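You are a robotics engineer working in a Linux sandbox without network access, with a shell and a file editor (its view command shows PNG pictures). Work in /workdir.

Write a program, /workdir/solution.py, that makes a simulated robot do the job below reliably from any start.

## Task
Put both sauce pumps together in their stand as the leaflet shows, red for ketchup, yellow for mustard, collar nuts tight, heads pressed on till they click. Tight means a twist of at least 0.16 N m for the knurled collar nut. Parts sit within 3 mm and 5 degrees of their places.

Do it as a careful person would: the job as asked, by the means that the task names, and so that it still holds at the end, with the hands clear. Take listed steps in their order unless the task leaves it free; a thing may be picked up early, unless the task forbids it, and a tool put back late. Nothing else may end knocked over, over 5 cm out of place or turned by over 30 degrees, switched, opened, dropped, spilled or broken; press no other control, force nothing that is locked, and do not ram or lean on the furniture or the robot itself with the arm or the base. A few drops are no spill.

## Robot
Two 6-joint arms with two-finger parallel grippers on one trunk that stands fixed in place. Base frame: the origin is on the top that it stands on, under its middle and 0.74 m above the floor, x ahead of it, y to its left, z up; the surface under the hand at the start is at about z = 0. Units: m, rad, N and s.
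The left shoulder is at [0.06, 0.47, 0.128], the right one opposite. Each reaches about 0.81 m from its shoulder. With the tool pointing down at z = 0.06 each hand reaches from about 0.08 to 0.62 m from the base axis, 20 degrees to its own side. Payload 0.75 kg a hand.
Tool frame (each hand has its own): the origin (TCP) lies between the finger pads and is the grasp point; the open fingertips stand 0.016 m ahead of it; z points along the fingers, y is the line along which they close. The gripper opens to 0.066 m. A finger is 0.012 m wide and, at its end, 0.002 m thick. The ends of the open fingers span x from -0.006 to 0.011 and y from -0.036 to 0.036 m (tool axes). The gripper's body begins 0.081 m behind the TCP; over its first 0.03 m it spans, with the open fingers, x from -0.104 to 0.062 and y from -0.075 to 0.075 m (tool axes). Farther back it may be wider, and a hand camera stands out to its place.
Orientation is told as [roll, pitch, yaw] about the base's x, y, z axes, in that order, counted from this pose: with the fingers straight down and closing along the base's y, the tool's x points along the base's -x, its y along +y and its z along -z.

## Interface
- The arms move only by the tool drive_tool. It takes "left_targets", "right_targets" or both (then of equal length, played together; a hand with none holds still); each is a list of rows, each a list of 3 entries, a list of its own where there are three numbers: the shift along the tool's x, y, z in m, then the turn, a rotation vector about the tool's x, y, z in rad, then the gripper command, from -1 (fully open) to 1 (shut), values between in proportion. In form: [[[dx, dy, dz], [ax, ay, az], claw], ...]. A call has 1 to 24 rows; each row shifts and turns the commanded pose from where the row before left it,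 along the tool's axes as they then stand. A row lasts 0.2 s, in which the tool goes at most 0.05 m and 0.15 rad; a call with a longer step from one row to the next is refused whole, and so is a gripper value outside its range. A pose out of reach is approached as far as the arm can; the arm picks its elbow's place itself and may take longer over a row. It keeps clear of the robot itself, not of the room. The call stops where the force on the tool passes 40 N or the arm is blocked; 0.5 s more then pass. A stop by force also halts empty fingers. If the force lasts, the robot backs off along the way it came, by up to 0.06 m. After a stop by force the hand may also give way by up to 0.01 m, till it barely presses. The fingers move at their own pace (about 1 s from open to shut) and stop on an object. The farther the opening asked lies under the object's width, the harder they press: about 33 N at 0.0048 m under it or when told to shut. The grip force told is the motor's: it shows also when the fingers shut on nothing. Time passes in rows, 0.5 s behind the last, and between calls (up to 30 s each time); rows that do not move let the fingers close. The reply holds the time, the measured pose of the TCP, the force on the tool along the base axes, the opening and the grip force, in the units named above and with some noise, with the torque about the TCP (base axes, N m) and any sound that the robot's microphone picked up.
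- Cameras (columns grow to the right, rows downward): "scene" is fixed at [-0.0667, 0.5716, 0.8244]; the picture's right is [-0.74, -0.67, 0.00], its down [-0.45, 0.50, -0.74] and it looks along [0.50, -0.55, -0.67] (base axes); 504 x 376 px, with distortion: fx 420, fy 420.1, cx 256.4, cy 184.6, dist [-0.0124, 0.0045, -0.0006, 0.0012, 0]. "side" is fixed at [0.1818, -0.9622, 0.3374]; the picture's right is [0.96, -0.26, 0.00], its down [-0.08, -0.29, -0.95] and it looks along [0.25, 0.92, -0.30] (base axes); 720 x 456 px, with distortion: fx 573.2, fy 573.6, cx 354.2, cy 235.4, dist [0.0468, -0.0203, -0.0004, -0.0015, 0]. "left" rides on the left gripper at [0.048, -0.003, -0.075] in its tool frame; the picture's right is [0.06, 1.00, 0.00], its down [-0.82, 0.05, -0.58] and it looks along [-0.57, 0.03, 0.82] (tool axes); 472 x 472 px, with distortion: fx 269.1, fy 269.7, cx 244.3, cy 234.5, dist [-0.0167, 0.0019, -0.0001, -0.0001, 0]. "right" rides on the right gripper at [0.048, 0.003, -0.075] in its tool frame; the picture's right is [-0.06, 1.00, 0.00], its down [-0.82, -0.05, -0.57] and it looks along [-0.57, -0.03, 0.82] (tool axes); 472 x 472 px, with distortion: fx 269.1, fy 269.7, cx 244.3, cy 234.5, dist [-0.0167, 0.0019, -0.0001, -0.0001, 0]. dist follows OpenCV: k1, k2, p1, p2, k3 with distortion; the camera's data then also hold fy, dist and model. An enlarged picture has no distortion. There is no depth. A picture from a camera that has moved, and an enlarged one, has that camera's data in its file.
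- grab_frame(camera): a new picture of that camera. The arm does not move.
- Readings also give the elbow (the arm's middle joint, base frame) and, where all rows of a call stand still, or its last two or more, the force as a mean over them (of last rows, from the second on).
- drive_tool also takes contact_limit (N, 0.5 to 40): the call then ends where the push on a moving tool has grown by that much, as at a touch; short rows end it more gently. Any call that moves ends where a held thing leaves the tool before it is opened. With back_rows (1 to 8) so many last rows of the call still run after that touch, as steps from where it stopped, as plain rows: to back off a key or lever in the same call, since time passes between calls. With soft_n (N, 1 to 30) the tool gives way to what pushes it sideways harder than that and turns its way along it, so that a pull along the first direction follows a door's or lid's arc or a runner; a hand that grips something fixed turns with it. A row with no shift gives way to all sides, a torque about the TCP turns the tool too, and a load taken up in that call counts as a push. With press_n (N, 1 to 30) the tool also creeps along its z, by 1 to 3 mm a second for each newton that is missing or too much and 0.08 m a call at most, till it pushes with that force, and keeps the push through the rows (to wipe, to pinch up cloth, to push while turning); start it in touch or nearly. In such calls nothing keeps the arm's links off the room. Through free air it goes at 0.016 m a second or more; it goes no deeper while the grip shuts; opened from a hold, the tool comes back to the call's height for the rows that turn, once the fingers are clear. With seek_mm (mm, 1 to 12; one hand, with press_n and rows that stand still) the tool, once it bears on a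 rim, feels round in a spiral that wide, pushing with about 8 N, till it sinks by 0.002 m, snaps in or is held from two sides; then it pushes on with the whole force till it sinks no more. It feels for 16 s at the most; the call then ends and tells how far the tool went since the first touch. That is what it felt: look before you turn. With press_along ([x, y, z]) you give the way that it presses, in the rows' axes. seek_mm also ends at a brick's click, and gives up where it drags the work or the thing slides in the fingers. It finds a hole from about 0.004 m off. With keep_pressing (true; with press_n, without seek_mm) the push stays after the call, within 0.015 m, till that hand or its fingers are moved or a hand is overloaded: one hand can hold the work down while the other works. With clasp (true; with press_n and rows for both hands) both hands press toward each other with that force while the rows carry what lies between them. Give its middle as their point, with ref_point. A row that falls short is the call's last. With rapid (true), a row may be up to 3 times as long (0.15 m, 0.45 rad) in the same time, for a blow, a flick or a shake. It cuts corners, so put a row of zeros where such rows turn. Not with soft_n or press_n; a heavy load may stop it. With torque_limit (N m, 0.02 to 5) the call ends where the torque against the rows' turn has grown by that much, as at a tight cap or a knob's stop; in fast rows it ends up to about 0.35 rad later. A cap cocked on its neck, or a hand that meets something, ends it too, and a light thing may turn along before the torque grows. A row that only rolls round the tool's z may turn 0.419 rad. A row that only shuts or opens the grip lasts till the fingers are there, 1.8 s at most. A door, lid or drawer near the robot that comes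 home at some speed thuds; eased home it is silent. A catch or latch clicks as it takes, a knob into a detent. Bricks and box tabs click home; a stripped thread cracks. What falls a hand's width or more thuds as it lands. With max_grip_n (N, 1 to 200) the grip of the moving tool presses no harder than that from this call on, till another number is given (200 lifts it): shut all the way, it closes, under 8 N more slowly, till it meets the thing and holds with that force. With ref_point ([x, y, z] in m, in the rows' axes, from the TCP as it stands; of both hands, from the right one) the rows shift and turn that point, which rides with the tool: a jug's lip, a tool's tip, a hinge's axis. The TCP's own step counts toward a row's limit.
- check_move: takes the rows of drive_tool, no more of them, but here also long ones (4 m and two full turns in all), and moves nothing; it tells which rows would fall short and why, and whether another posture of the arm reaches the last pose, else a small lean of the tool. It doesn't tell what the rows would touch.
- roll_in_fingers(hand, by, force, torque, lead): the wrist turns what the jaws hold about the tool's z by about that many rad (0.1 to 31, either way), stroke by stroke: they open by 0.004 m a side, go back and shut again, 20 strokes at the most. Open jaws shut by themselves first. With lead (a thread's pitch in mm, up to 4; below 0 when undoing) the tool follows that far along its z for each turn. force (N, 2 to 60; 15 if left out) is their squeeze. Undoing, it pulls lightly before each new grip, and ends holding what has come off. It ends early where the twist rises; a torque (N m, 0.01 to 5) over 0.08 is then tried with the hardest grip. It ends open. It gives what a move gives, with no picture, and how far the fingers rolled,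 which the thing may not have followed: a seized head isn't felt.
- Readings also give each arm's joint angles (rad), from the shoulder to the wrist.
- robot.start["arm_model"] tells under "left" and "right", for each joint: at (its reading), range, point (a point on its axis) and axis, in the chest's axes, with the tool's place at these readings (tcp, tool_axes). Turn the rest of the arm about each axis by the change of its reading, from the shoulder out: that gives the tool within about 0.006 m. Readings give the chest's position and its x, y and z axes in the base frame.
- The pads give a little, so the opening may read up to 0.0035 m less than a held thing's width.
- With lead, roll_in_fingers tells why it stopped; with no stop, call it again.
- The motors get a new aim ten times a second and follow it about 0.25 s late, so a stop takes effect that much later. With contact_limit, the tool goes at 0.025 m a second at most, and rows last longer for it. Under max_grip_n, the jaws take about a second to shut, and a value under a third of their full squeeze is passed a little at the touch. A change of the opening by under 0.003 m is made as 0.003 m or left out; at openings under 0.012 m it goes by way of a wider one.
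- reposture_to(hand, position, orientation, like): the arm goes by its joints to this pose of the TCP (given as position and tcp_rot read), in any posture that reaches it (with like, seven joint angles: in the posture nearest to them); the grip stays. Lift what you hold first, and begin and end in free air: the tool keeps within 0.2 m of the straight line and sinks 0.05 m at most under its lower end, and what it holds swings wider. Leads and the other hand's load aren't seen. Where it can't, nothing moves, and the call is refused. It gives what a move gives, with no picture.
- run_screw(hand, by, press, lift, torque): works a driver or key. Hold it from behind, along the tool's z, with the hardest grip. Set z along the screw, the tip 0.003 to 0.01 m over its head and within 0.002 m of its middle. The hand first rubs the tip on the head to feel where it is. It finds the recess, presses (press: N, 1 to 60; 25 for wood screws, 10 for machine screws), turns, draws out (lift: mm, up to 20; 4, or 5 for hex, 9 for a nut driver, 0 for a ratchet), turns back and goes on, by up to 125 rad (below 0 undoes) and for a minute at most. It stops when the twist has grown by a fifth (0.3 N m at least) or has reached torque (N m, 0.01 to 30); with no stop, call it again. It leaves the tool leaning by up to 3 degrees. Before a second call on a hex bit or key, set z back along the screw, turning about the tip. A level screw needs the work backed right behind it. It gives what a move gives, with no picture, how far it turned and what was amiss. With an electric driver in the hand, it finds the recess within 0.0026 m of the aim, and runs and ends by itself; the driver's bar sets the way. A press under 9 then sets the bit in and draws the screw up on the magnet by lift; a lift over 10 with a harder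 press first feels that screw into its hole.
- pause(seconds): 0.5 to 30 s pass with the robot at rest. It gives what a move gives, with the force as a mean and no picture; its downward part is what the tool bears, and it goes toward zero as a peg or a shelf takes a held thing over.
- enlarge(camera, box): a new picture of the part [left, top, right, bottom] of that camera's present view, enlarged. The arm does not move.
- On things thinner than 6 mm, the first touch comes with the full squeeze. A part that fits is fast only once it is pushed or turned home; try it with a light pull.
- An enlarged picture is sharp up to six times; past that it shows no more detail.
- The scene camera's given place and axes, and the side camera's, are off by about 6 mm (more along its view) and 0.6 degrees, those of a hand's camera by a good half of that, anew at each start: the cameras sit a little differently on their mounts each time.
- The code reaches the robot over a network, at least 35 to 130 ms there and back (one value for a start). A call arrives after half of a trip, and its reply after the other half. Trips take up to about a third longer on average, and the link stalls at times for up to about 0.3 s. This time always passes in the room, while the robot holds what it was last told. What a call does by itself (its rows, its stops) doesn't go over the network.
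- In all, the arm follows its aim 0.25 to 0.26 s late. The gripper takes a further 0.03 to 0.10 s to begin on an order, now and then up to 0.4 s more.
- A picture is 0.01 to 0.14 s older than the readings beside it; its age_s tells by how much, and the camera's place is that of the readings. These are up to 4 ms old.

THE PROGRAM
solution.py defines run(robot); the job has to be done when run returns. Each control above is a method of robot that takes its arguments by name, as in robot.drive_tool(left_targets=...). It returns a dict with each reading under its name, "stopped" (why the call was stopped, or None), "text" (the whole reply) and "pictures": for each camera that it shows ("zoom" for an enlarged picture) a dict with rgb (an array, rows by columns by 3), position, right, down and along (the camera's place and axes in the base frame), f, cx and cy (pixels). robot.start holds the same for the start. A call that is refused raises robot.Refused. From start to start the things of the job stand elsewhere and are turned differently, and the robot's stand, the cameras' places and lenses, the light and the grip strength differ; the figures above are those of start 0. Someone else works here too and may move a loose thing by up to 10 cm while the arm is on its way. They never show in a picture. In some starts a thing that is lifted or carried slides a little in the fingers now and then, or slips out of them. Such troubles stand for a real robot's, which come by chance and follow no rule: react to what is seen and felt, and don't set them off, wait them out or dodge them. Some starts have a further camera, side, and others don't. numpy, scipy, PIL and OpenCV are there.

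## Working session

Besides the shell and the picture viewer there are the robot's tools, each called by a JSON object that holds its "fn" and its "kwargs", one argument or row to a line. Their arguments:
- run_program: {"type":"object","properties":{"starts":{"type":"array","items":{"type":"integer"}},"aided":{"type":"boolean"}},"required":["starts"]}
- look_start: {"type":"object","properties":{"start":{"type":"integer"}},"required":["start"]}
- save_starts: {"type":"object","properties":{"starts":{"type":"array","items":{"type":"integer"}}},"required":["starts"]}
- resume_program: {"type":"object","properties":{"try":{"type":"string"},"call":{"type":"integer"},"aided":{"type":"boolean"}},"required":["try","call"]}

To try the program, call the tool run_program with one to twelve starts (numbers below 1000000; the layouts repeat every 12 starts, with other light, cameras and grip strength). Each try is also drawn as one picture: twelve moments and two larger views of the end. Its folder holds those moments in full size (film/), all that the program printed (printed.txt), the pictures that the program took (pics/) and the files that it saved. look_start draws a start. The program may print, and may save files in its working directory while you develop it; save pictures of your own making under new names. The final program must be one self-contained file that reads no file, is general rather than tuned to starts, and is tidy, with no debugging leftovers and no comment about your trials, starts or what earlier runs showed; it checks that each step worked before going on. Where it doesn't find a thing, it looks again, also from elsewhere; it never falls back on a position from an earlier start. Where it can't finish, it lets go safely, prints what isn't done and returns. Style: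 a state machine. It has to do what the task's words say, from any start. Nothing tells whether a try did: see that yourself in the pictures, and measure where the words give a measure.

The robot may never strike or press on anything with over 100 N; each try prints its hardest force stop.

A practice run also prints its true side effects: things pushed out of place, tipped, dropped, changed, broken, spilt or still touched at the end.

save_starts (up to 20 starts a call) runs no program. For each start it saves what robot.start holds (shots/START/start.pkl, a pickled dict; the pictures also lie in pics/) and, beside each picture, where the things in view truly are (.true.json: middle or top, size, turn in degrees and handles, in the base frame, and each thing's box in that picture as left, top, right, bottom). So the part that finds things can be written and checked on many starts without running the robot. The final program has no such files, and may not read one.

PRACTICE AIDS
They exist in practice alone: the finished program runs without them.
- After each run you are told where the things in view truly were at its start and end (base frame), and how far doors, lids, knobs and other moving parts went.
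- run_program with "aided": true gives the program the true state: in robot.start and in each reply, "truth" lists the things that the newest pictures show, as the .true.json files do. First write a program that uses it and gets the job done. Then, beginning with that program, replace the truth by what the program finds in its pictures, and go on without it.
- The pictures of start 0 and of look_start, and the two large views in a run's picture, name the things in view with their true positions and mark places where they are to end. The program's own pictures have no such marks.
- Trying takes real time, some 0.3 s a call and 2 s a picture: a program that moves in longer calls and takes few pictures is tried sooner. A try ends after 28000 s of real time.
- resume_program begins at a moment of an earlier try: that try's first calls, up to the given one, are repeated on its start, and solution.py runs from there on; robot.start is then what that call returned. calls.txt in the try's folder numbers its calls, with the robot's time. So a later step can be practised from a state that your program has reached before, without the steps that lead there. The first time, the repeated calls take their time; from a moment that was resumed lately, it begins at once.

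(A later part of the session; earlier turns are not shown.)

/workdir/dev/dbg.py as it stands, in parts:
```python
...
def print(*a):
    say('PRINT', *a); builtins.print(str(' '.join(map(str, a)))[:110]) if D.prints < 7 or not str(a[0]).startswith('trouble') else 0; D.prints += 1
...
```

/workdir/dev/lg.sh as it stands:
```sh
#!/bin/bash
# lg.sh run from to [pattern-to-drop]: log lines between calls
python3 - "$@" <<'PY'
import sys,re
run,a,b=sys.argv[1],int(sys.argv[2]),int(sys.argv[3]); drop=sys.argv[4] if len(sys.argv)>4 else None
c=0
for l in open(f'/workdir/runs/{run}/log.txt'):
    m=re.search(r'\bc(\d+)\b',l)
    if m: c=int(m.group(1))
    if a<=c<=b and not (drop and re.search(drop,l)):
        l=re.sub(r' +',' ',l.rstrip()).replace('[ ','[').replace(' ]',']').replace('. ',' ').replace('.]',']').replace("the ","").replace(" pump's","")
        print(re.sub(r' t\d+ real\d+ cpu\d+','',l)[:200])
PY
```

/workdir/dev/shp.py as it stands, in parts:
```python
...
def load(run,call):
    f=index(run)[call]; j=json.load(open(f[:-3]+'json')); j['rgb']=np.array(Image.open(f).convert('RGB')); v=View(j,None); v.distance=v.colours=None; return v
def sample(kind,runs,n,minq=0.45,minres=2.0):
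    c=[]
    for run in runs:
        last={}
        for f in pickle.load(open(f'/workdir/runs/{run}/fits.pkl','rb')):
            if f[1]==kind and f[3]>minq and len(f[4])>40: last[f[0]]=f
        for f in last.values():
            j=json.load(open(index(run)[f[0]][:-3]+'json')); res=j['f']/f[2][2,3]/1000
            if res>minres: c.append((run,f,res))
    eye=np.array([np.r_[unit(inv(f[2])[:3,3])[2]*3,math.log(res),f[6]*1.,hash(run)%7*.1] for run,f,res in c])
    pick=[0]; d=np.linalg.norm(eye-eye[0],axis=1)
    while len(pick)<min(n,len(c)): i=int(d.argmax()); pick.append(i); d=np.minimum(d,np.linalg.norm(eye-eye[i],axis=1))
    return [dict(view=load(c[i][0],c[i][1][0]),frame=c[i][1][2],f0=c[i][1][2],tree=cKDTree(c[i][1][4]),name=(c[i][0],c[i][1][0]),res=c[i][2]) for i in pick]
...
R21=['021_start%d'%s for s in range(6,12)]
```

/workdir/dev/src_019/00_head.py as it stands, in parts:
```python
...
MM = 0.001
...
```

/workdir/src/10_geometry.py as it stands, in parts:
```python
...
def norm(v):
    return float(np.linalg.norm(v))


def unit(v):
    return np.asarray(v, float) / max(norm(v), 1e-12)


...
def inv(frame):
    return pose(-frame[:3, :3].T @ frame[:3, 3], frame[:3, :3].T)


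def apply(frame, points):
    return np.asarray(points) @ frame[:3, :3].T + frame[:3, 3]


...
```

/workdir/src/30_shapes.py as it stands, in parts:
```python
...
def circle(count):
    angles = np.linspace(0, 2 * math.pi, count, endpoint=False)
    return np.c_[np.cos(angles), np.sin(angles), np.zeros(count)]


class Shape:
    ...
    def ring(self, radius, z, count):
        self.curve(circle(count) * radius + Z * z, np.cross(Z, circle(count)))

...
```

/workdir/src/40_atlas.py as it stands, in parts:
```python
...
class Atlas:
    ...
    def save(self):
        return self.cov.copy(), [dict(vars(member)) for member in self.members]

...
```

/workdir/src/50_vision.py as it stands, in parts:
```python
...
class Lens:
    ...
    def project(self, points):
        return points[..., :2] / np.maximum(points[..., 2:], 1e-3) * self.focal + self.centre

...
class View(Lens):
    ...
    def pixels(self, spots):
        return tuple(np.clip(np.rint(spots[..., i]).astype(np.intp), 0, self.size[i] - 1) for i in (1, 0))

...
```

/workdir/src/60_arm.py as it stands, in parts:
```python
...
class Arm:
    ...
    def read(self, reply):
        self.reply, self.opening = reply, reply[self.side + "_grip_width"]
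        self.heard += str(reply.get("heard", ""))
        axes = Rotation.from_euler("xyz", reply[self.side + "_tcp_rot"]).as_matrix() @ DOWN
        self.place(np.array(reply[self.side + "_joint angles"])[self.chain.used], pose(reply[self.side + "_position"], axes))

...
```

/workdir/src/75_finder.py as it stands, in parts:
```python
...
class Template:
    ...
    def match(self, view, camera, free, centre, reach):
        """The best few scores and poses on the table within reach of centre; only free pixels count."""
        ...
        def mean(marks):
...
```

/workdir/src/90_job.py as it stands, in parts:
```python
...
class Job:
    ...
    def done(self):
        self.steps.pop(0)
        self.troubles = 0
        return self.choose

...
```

View /workdir/v/a.png

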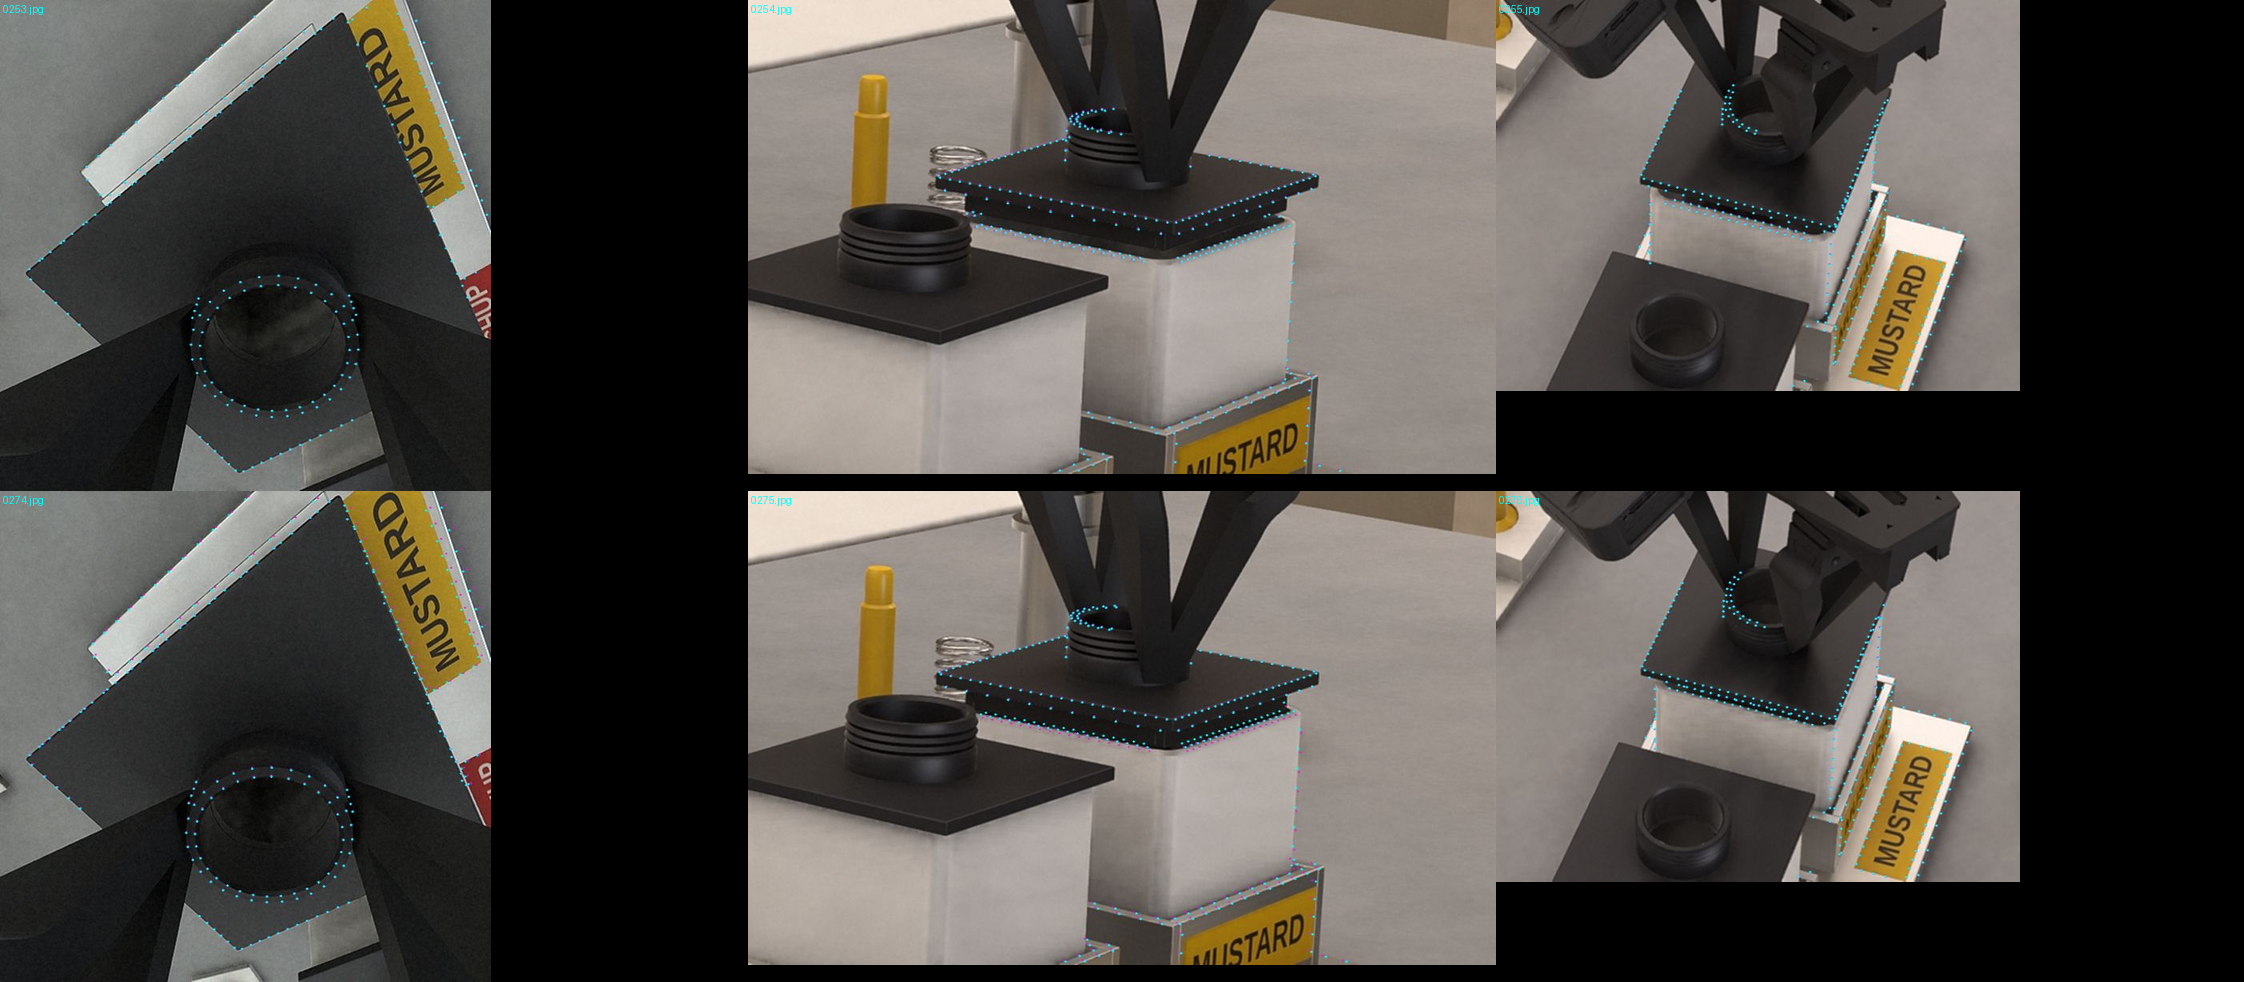

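```bash
cd /workdir && cat > dev/stat.py <<'E'
import re,sys,collections,numpy as np
runs=sys.argv[1:]
S=collections.defaultdict(list)
for run in runs:
    cur=None;last=None
    for l in open(f'/workdir/runs/{run}/log.txt'):
        m=re.match(r"STATE (\w+) c(\d+) t(\d+) real(\d+) cpu(\d+) +(?:the (\w+) pump's (\w+))?",l)
        if not m: continue
        st,c,real=m[1],int(m[2]),int(m[4])
        if st in('reach','tighten','press'):
            key=(m[6],m[7]+('' if st=='reach' else '*'))
            if key!=last: cur=dict(c0=c,r0=real,snag=0,rec=0,col=m[6][0]); S[key[1]].append(cur); last=key
        if cur:
            cur['calls']=c-cur['c0']; cur['real']=real-cur['r0']; cur['snag']+=st=='back_off'; cur['rec']+=st=='recover'
for k,v in S.items(): print('%-7s'%k,'calls %3.0f real %3.0f'%(np.median([x['calls'] for x in v]),np.median([x['real'] for x in v])),' '.join('%s%d%s'%(x['col'],x['snag'],'!'*min(x['rec'],3)) for x in v))
E
python3 dev/stat.py 021_start{6..11}; dev/lg.sh 021_start10 168 177 'drive|stand n' | cut -c1-130;  dev/lg.sh 021_start10 905 946 'fit c|drive1 \[ *-?0\. +-?0\. +-?0\.[ 1]*\]' | cut -c1-140
```

```text
jar     calls  56 real  78 r0 y0 r0 y0 r0 y0 r0 y0 r0 y0 r1 y0
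lid     calls  48 real  92 r0 y0 r1 y15!!! r2 y0 r0 y1 r0!!! y0 r0 y0
barrel  calls  76 real 157 r0 y0 r0 y0 r0 y0 r0 y0 r0 y0 r0 y0
ball    calls  46 real  85 r0 y0 r0 y0 r0 y0 r0 y0 r0 y0 r0 y0
spring  calls  62 real 122 r0 y0 r0 y0 r0 y1 r0 y0 r0 y0 r0 y0
piston  calls 326 real 609 r6!!! r0 y3!!! r0 y3!!! r3!! y3!!! r0 y0 r9!!! y6!!!
nut     calls 166 real 286 r0!! y0
nut*    calls  48 real 352 r0 y0
head    calls 203 real 473 r0!!!
 fit c168 le x6.0 -stand n175 q0.72 b1 s1.3 [0 -0.1 0.1 -0.2 -0 0]
 fit c168 le x6.0 rjar n118 q0.60 b1 s1.5 [0.2 -0.1 -1.7 0.1 -0.1 -0.1]
 fit c168 le x6.0 rlid n147 q0.77 b1 s1.6 [-0.3 0.8 3.3 0.1 -0 0.1]
 LOOK c168 ri+si+le stand:0.74 jar:0.60 lid:0.83
STATE line_up c168 red lid h12 inhand [0.7 0 -1.8 -0.1 -0.2 0.1] lean 0.4 miss [-1 -0.6 0.8] tilt 0
STATE lower c168 red lid
 fit c171 ri x1.5 -stand n62 q0.80 b2 s1.0 [0.3 0.1 -0.5 0.1 0 0]
 fit c172 si x6.0 -stand n60 q0.67 b1 s1.1 [-0.4 0 2.9 0 0.1 0]
 fit c173 le x6.0 -stand n175 q0.73 b1 s1.5 [-0.1 -0.1 0.7 -0.2 -0 -0]
 fit c172 si x6.0 rjar n94 q0.53 b1 s0.5 [-0 0 0.4 0 0 0]
 fit c173 le x6.0 rjar n101 q0.46 b1 s1.2 [0.2 -0.2 -0.8 0 -0.1 -0.1]
 fit c171 ri x1.5 rlid n141 q0.87 b3 s0.2 [0 0 0.2 0.1 0 0]
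 fit c172 si x6.0 rlid n151 q0.86 b2 s0.9 [-0.3 -0.2 1.6 -0 -0.1 0]
 fit c173 le x6.0 rlid n146 q0.73 b1 s2.1 [-0.5 0.6 3.9 0.2 0.1 0.1]
 LOOK c173 ri+si+le stand:0.73 jar:0.00 lid:0.82
 fit c174 ri x1.3 -stand n65 q0.82 b1 s0.4 [-0 -0 -0.1 0.1 -0 -0]
 fit c175 si x5.9 -stand n49 q0.73 b1 s1.4 [0.1 0.1 -1.2 -0 -0 -0.1]
 fit c176 le x6.0 -stand n175 q0.72 b1 s1.3 [-0.1 -0.1 0.5 -0.2 -0 -0]
 fit c175 si x5.9 rjar n94 q0.51 b1 s0.6 [-0.1 -0 0.9 0 -0.1 0.1]
 fit c176 le x6.0 rjar n101 q0.48 b1 s2.5 [-0.2 0.7 2.9 0.2 0.1 0.1]
 fit c174 ri x1.3 rlid n141 q0.87 b25 s0.1 [-0.1 -0.1 0.2 0.1 -0.1 -0]
 fit c175 si x5.9 rlid n155 q0.85 b1 s0.9 [-0.2 -0.3 1.6 -0 -0.2 0.1]
 fit c176 le x6.0 rlid n147 q0.69 b1 s1.2 [-0.2 0.3 2 0.1 -0 0.1]
 LOOK c176 ri+si+le stand:0.76 jar:0.00 lid:0.81
PRINT trouble: red jar is not where it was
STATE recover c176 red lid
 LOOK c907 ri+si+le stand:0.77 jar:0.89 lid:0.84 barrel:0.75 piston:0.90 nut:0.79
STATE lower c907 red nut
 c908 r drive1 [-0.5 0.2 -3.2] miss [0.8 0.4 1.5] F [1.5 1.3 1.4] w 45.5
 c909 r drive1 [-0.8 -0.5 -4.7] miss [-0.6 -0.4 -0.7] F [-0.8 -2.1 0.2] w 45.5
 c910 r drive1 [0.9 0.6 -2.5] miss [-0.1 0.3 -0.2] F [-0.9 1 3] w 45.5
 c911 r drive1 [-0.1 -0.6 -3] miss [-0.6 0.6 0.4] F [0.8 1.5 2.3] w 45.5
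 c912 r drive1 [0.8 -0.9 -3.6] miss [0.1 -0.7 0.3] F [0.7 0.9 2.4] w 45.5
 c913 r drive1 [-0.4 1.2 -3.5] miss [0.4 -1.1 1.1] F [0.7 0.4 3.3] w 45.5
 LOOK c917 ri+si+le stand:0.77 jar:0.83 lid:0.89 barrel:0.74 piston:0.87 nut:0.75
STATE line_up c917 red nut h-16 inhand [1.6 0 1.4 0.3 -0 0.4] lean 0.2 miss [0.5 -0.8 0.7] tilt 30
STATE lower c917 red nut
 c918 r drive1 [-0.5 1.2 -6.5] miss [1.2 -0.1 1.9] F [0.6 0.5 2] w 45.5
 c919 r drive1 [-2.1 0.1 -8.4] miss [1.9 -0 2.2] F [0.5 0.1 2.6] w 45.5
 LOOK c923 ri+si+le stand:0.74 jar:0.84 lid:0.86 barrel:0.78 nut:0.74
STATE line_up c923 red nut h4 inhand [1.5 0 1.5 0.3 0.1 0.4] lean 0.4 miss [0.5 -0.5 1.5] tilt 30
 c924 r drive1 [-0.5 0.5 -1.5] miss [1.1 0.5 1.7] F [1 0.8 2.2] w 45.5
 c925 r drive1 [-1.2 -0.6 -1.7] miss [0.9 -0.7 -0.2] F [2.5 2.5 1.4] w 45.5
 c926 r drive1 [-0.8 0.7 0.2] miss [-0.6 -1 -0.8] F [-2.2 -3.3 -2.3] w 45.5
 c927 r drive1 [0.5 1.2 0.9] miss [0.3 0.1 0] F [-2.4 -6 -2.1] w 45.5
 LOOK c930 ri+si+le stand:0.75 jar:0.84 lid:0.86 barrel:0.81 nut:0.77
STATE lower c930 red nut
 c931 r drive1 [0 -0.1 -3.3] miss [-0.8 1.1 2.2] F [0.7 0.2 3.1] w 45.5
 c932 r drive1 [0.8 -1.2 -5.6] miss [-0.7 1.3 3.5] F [-0.5 0.3 5.6] w 45.5
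 c933 r drive1 [1.1 -2.2 -5.5] miss [-0.6 2.7 5.3] F [0.1 1.6 8.8] w 45.5
 LOOK c937 ri+si+le stand:0.75 jar:0.89 lid:0.83 barrel:- nut:0.77
 LOOK c940 ri+si+le stand:0.73 jar:0.90 lid:0.90 barrel:- nut:0.78
STATE let_go c940 red nut h-3 inhand [1.7 0 1.3 1 0.4 1.4] lean 0.1 miss [0.3 2.3 3.1] tilt 30
 c942 r drive3 [0 0 40.1] miss [-0 0.7 0.4] F [-0.1 0 -4.5] w 57.4
STATE verify c942 red nut
 LOOK c945 ri+si+le stand:0.74 jar:0.91 lid:0.91 nut:0.76
 RESULT red nut [-0.5 0.7 29.1] lean 9.9
 TRUTH knurled collar nut [277 -124 124] yaw -54.0 tilt 10 | mine [275.1 -127.7 111.2] yaw -76.7 lean 9.9 stand [-76.0]
PRINT trouble: red nut doesn't sit right
STATE recover c945 red nut
```

```bash
cd /workdir && python3 - <<'E'
import re,json,glob,numpy as np
for run in ['019_start%d'%s for s in range(6)]+['020_start3','020_start4']+['021_start%d'%s for s in range(6,12)]:
    s=int(run.split('start')[1]); T={}
    for f in glob.glob(f'shots/{s}/pics/*.true.json'):
        for t in json.load(open(f))['things']: T[t['name'],tuple(t['centre'])]=t
    out=[];L=open(f'runs/{run}/log.txt').read().split('\n'); first=True
    for l in L:
        if l.startswith('STATE choose'): first=False
        m=re.match(r" +(find|recheck) the (?:(\w+) pump's )?(\w+) \d+ True \[ *(\S+) +(\S+)",l)
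        if m and m[3] in('rack','head','lid','jar','nut','stand'):
            c=[np.linalg.norm(np.array(k[1][:2])*1e3-[float(m[4]),float(m[5])]) for k in T if k[0].split()[-1]==m[3]]
            d=min(c) if c else -1
            if d>(32 if m[3]=='head' else 14): out.append('%s%s %s %.0f'%('' if first else 'later ',(m[2] or '-')[0],m[3],d))
    prev=None;sl=[]
    for l in L:
        m=re.match(r"STATE (carry|line_up) c(\d+).* (\w+) pump's (\w+) h(\S+) inhand \[([^\]]*)\]",l)
        if m:
            v=np.array(m[6].split(),float)
            if m[1]=='line_up' and prev is not None and (np.linalg.norm(v[:3]-prev[:3])>2.2 or np.linalg.norm(v[3:]-prev[3:])>2.5) and m[4]!='ball': sl.append('c%s %s %s'%(m[2],m[4],np.round(v-prev,1)))
            prev=v if m[1]=='carry' else None
    print(run,out[:6],sl[:4])
E
```

```text
019_start0 ['y head 662'] []
019_start1 ['y head 671', 'later r lid 68'] []
019_start2 ['y head 567', 'later y lid 49'] []
019_start3 ['y head 590'] []
019_start4 ['y head 676', 'later r jar 63'] []
019_start5 ['y head 464', 'later - stand 16'] []
020_start3 ['y head 590'] []
020_start4 ['y head 676'] []
021_start6 ['- stand 14', 'y head 655'] ['c214 lid [-0.1  0.1  2.4 -0.1 -0.1 -5.5]', 'c721 piston [-12.1   0.1  -1.2   0.1 -10.5   0.2]']
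021_start7 ['y head 648'] ['c786 spring [-1.7 -0.3 -6.5  0.7 -1.5 -0.6]']
021_start8 ['y head 680'] []
021_start9 ['y head 483'] ['c667 piston [ 1.3 -0.1 -1.2 -1.   4.3 -1.1]', 'c777 piston [20.6  0.9 -3.3 -1.  18.2 -1. ]']
021_start10 ['y head 613', 'later r jar 184', 'later r jar 184', 'later r jar 184'] []
021_start11 ['y head 524'] ['c820 piston [-16.5   0.2   0.4  -0.2 -15.4  -0.2]', 'c931 piston [-9.6 -0.6 -1.2  0.5 -8.8 -0.9]', 'c1093 piston [-14.7  -0.1   1.4   0.  -13.4   0. ]', 'c1258 piston [24.8  0.8 -5.7 -0.6 22.4  0.5]']
```

```bash
cd /workdir && python3 - <<'E'
import re,json,glob,pickle,numpy as np
from scipy.spatial.transform import Rotation as Ro
for s in range(6,12):
    run='021_start%d'%s; M={m[0]:m[3] for m in pickle.load(open(f'runs/{run}/moves.pkl','rb'))}
    T=[t for f in glob.glob(f'shots/{s}/pics/*.true.json') for t in json.load(open(f))['things']]
    y0={c:[t['yaw'] for t in T if t['name']==c+' piston'][:1] for c in('red','yellow')}
    yaw={};out=[];done=set()
    def R(c,side):
        while c not in M: c+=1
        return Ro.from_euler('xyz',M[c][side+'_tcp_rot'])
    for l in open(f'runs/{run}/log.txt'):
        m=re.match(r"STATE (\w+) c(\d+).* (\w+) pump's (barrel|piston) ?(\w*)",l)
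        if m:
            k=(m[3],m[4])
            if m[1]=='reach': side=m[5]
            if m[1]=='grasp': r0=R(int(m[2])+1,side)
            if m[1]=='let_go' and y0[m[3]]: d=(R(int(m[2]),side)*r0.inv()).as_rotvec(degrees=True)[2]; yaw[k]=yaw.get(k,y0[m[3]][0])+d; last=k
        m=re.match(r" +TRUTH \w+ (barrel|piston).*?\] yaw (\S+)",l)
        if m and last not in done and last in yaw:
            out.append('%s%s %.0f'%(last[0][0],last[1][:3],(float(m[2])-yaw[last]+180)%360-180))
            if last[1]=='piston': done.add(last)
    print(s,out)
E
```

```text
Traceback (most recent call last):
  File "<stdin>", line 16, in <module>
  File "<stdin>", line 10, in R
KeyError: '_tcp_rot'
```

```bash
cd /workdir && cat > /tmp/y.py <<'E'
import re,json,glob,pickle,sys,numpy as np
from scipy.spatial.transform import Rotation as Ro
for s in range(6,12):
    run='021_start%d'%s; M={m[0]:m[3] for m in pickle.load(open(f'runs/{run}/moves.pkl','rb'))}
    T=[t for f in glob.glob(f'shots/{s}/pics/*.true.json') for t in json.load(open(f))['things']]
    y0={c:[t['yaw'] for t in T if t['name']==c+' piston'][:1] for c in('red','yellow')}
    yaw={};out=[];done=set();last=None
    def R(c,side):
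        while c not in M: c+=1
        return Ro.from_euler('xyz',M[c][side+'_tcp_rot'])
    for l in open(f'runs/{run}/log.txt'):
        m=re.match(r"STATE (\w+) c(\d+).* (\w+) pump's (barrel|piston) *(\w*)",l)
        if m:
            k=(m[3],m[4])
            if m[1]=='reach': side=m[5]
            if m[1]=='grasp': r0=R(int(m[2])+1,side)
            if m[1]=='let_go' and y0[m[3]]: d=(R(int(m[2]),side)*r0.inv()).as_rotvec(degrees=True)[2]; yaw[k]=yaw.get(k,y0[m[3]][0])+d; last=k
        m=re.match(r" +TRUTH \w+ (barrel|piston).*?\] yaw (\S+)",l)
        if m and last not in done and last in yaw:
            out.append('%s%s %.0f'%(last[0][0],last[1][:3],(float(m[2])-yaw[last]+180)%360-180))
            if last[1]=='piston': done.add(last)
    print(s,out)
E
python3 /tmp/y.py
```

```text
Traceback (most recent call last):
  File "/tmp/y.py", line 16, in <module>
    if m[1]=='grasp': r0=R(int(m[2])+1,side)
                         ~^^^^^^^^^^^^^^^^^^
  File "/tmp/y.py", line 10, in R
    return Ro.from_euler('xyz',M[c][side+'_tcp_rot'])
                               ~~~~^^^^^^^^^^^^^^^^^
KeyError: '_tcp_rot'
```

```bash
cd /workdir && grep 'STATE reach' runs/021_start6/log.txt | sed -n 5,6p; sed -i 's/(barrel|piston) \*(\\w\*)/(barrel|piston) *([a-z]*)/; s/STATE (\\w+) c(\\d+)\.\* (\\w+)/STATE (\\w+) c(\\d+).*? (\\w+)/' /tmp/y.py; python3 /tmp/y.py
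```

```text
STATE reach c232 t260 real507 cpu69 the red pump's barrel left tilt 10 az -40 -> [200.   0.]
STATE reach c265 t304 real577 cpu74 the red pump's barrel right tilt 0 az 72 -> the red pump's lid
6 ['rbar 1', 'rbar 0', 'ybar 3', 'rpis -10']
7 ['rbar 0', 'rbar -1', 'ybar -0', 'rpis -0', 'ypis -1']
8 ['rbar -0', 'rbar 1', 'ybar 1', 'rpis -1', 'ypis 0']
9 ['rbar 0', 'rbar -0', 'ybar -0', 'rpis -3', 'ypis -0']
10 ['rbar 0', 'rbar -0', 'ybar -0', 'rpis -0', 'ypis -1']
11 ['rbar 0', 'rbar -0', 'ybar 1', 'rpis 3', 'ypis -0']
```

```bash
cd /workdir && cat > /tmp/g.py <<'E'
exec(open('/workdir/dev/shp.py').read())
import re
rows={'barrel':[],'ball':[],'spring':[]}
for run in R21:
    F=pickle.load(open(f'runs/{run}/fits.pkl','rb'))
    for l in open(f'runs/{run}/log.txt'):
        m=re.match(r"STATE verify c(\d+).*? (\w+) pump's (barrel|ball|spring)",l)
        if not m: continue
        c=int(m[1])+1; f=[x for x in F if x[0]==c and x[1]=='barrel']
        if not f: continue
        fr=f[-1][2]; v=load(run,c); ring=v.project(apply(fr,(circle(24)*10+Z*103)*MM))
        mask=np.zeros(v.rgb.shape[:2],np.uint8); cv2.fillConvexPoly(mask,ring.astype(np.int32),1)
        px=cv2.GaussianBlur(v.rgb.astype(np.float32),(0,0),1.5)[mask>0]+4
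        g=((px[:,1]>1.25*px[:,0])&(px[:,1]>1.1*px[:,2])).mean()
        eye=inv(fr)[:3,3]-Z*.104; off=math.degrees(math.acos(unit(eye)[2]))
        lo=ring.min(0)-6; k=110/max(ring.max(0)+6-lo); im=cv2.warpAffine(v.rgb,np.array([[k,0,-k*lo[0]],[0,k,-k*lo[1]]]),(110,110),flags=cv2.INTER_CUBIC)
        im=(255*(im/255.)**.6).astype(np.uint8); cv2.putText(im,'%.2f %.0f'%(g,off),(0,12),0,.45,(255,0,0),1); rows[m[3]].append(im)
n=12; Image.fromarray(np.vstack([np.hstack((r+[r[0]*0]*n)[:n]) for r in rows.values()])).save('v/a.png')
E
python3 /tmp/g.py
```

```text
(no output)
```

View /workdir/v/a.png

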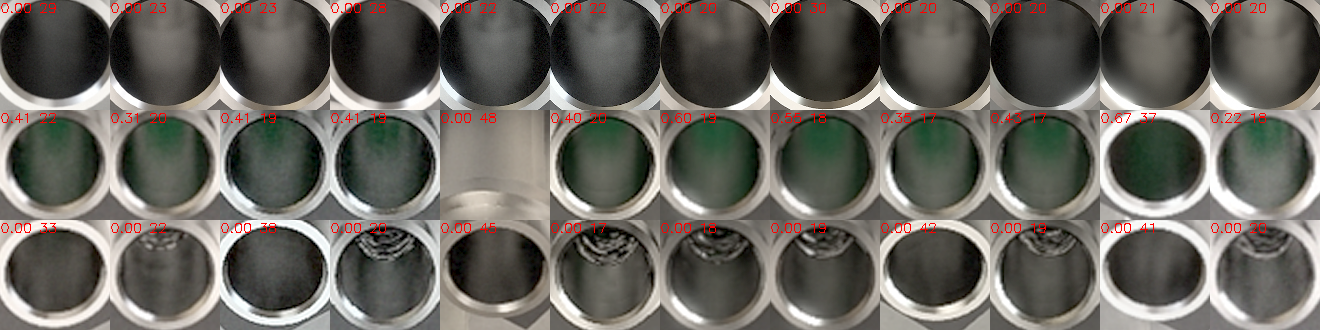

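```bash
cd /workdir && grep -h 'STATE let_go.*nut' runs/021_start10/log.txt | sed 's/ \+/ /g' | cut -c1-170; grep -hE 'RESULT.*nut' runs/021_start10/log.txt; cat > /tmp/g.py <<'E'
exec(open('/workdir/dev/shp.py').read())
import re
rows={'barrel':[],'ball':[],'spring':[]}
for run in R21:
    F=pickle.load(open(f'runs/{run}/fits.pkl','rb'))
    for l in open(f'runs/{run}/log.txt'):
        m=re.match(r"STATE verify c(\d+).*? (\w+) pump's (barrel|ball|spring)",l)
        if not m: continue
        c=int(m[1])+1; f=[x for x in F if x[0]==c and x[1]=='barrel']
        if not f: continue
        fr=f[0][2]; v=load(run,c); pts=np.concatenate([circle(n)*r for n,r in((1,0),(8,3),(16,6),(24,9))])+Z*103
        px=cv2.GaussianBlur(v.rgb.astype(np.float32),(0,0),1.5)[v.pixels(v.project(apply(fr,pts*MM)))]+6
        rows[m[3]].append(np.percentile(2*px[:,1]/(px[:,0]+px[:,2]),90))
for k,r in rows.items(): print(k,np.round(r,2))
E
python3 /tmp/g.py
```

```text
STATE let_go c940 t967 real1954 cpu166 the red pump's nut h-3 inhand [1.7 0. 1.3 1. 0.4 1.4] lean 0.1 miss [0.3 2.3 3.1] tilt 30
STATE let_go c1029 t1040 real2115 cpu176 the red pump's nut h-3 inhand [-0.5 -0. -1.8 1.1 -0.3 2.9] lean 0.4 miss [-0.4 0.7 3.1] tilt 10
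STATE let_go c1109 t1106 real2241 cpu185 the red pump's nut h-3 inhand [-0.6 -0.1 0.2 0.5 0.2 -0.2] lean 0.2 miss [ 0.2 -0.1 -0.4] tilt 1
STATE let_go c1244 t1391 real2703 cpu198 the yellow pump's nut h-3 inhand [-0.9 0.1 -1. 0.1 2.1 0.3] lean 0.1 miss [ 0.4 -0.3 -0.2] tilt 2
  RESULT the red pump's nut [-0.5  0.7 29.1] lean 9.9
  RESULT the red pump's nut [-0.5 -0.3 29. ] lean 7.8
  RESULT the red pump's nut [-0.1  0.1 26.8] lean 0.2
  RESULT the red pump's nut [ 0.  0. 19.] lean 0.0
  RESULT the yellow pump's nut [-0.1  0.1 26.7] lean 0.1
  RESULT the yellow pump's nut [ 0.  0. 19.] lean 0.0
barrel [1.03 1.02 1.02 1.02 1.04 1.05 1.04 1.06 1.05 1.04 1.04 1.04 1.09 1.05
 1.05 1.01 1.02 1.01]
ball [1.44 1.48 1.36 1.45 1.02 1.54 1.88 1.79 1.75 1.8  1.61 1.51]
spring [1.06 1.04 1.05 1.09 1.04 1.08 1.09 1.07 1.06 1.06 1.02 1.03]
```

```bash
cd /workdir && wc -l src/* && cat build.sh && cat dev/ed.py && cat dev/x2.py
```

```text
   35 src/00_head.py
   97 src/10_geometry.py
   73 src/20_kinematics.py
  284 src/30_shapes.py
  135 src/40_atlas.py
  178 src/50_vision.py
  186 src/60_arm.py
  112 src/70_eyes.py
  173 src/75_finder.py
  263 src/80_planner.py
  103 src/85_cell.py
  413 src/90_job.py
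 2052 total
#!/bin/bash
cd /workdir
python3 - "$@" <<'PY'
import sys,glob
parts=[open(f).read().strip('\n') for f in sorted(glob.glob('src/*.py'))+sys.argv[1:]]
open('solution.py','w').write('\n\n\n'.join(parts)+'\n')
PY
python3 -m py_compile solution.py
def sub(f, a, b, n=1):
    f = '/workdir/' + f; s = open(f).read(); assert s.count(a) >= 1, (f, a); open(f, 'w').write(s.replace(a, b) if n == 0 else s.replace(a, b, n))
def cut(f, a, b, new):
    f = '/workdir/' + f; s = open(f).read(); i = s.index(a); j = s.index(b, i); open(f, 'w').write(s[:i] + new + s[j:])
G, K, S, A, V, R, E, F, P, C, J, Dg = ['src/%s.py' % n for n in '10_geometry 20_kinematics 30_shapes 40_atlas 50_vision 60_arm 70_eyes 75_finder 80_planner 85_cell 90_job'.split()] + ['dev/dbg.py']
RESUME = ('021_start8', 801, 'choose')
def yaws(job):
    p = job.part
    return [(t['name'][:8], t['yaw'], t['tilt'], round(t['centre'][2] * 1e3)) for t in D.truth if t['name'].split()[-1] in ('piston', 'barrel') and norm(np.array(t['centre'][:2]) - p.pose[:2, 3]) < .03]
Job.recover = lambda self: None
def _bo(self):
    arm, part, halt = self.arm, self.part, self.way[-1]
    say('EXP snag', yaws(self))
    trim = np.zeros(3)
    for k in range(12):
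        if k: part.local = part.local @ flat(yaw=-4 * DEG)
        m = self.miss(halt); trim = np.clip(trim - m[:3] * (0.6, 0.6, 0), -4 * MM, 4 * MM)
        arm.drive(arm.line_to(shifted(self.over(halt, m[2] - 5 * MM), trim)), pace=0.008, learn=0.0)
        f = arm.reply['right_force'][2]; arm.camera.view()
        say('EXP', k, self.miss(halt)[:3] * 1e3, f, yaws(self))
        if self.miss(halt)[2] < 3 * MM: break
    self.watch(halt.guide, 2 * MM)
    say('EXP', part_shift(self) * U6, self.miss(halt) * U6)
Job.back_off = _bo
Job.verify = lambda self: None
```

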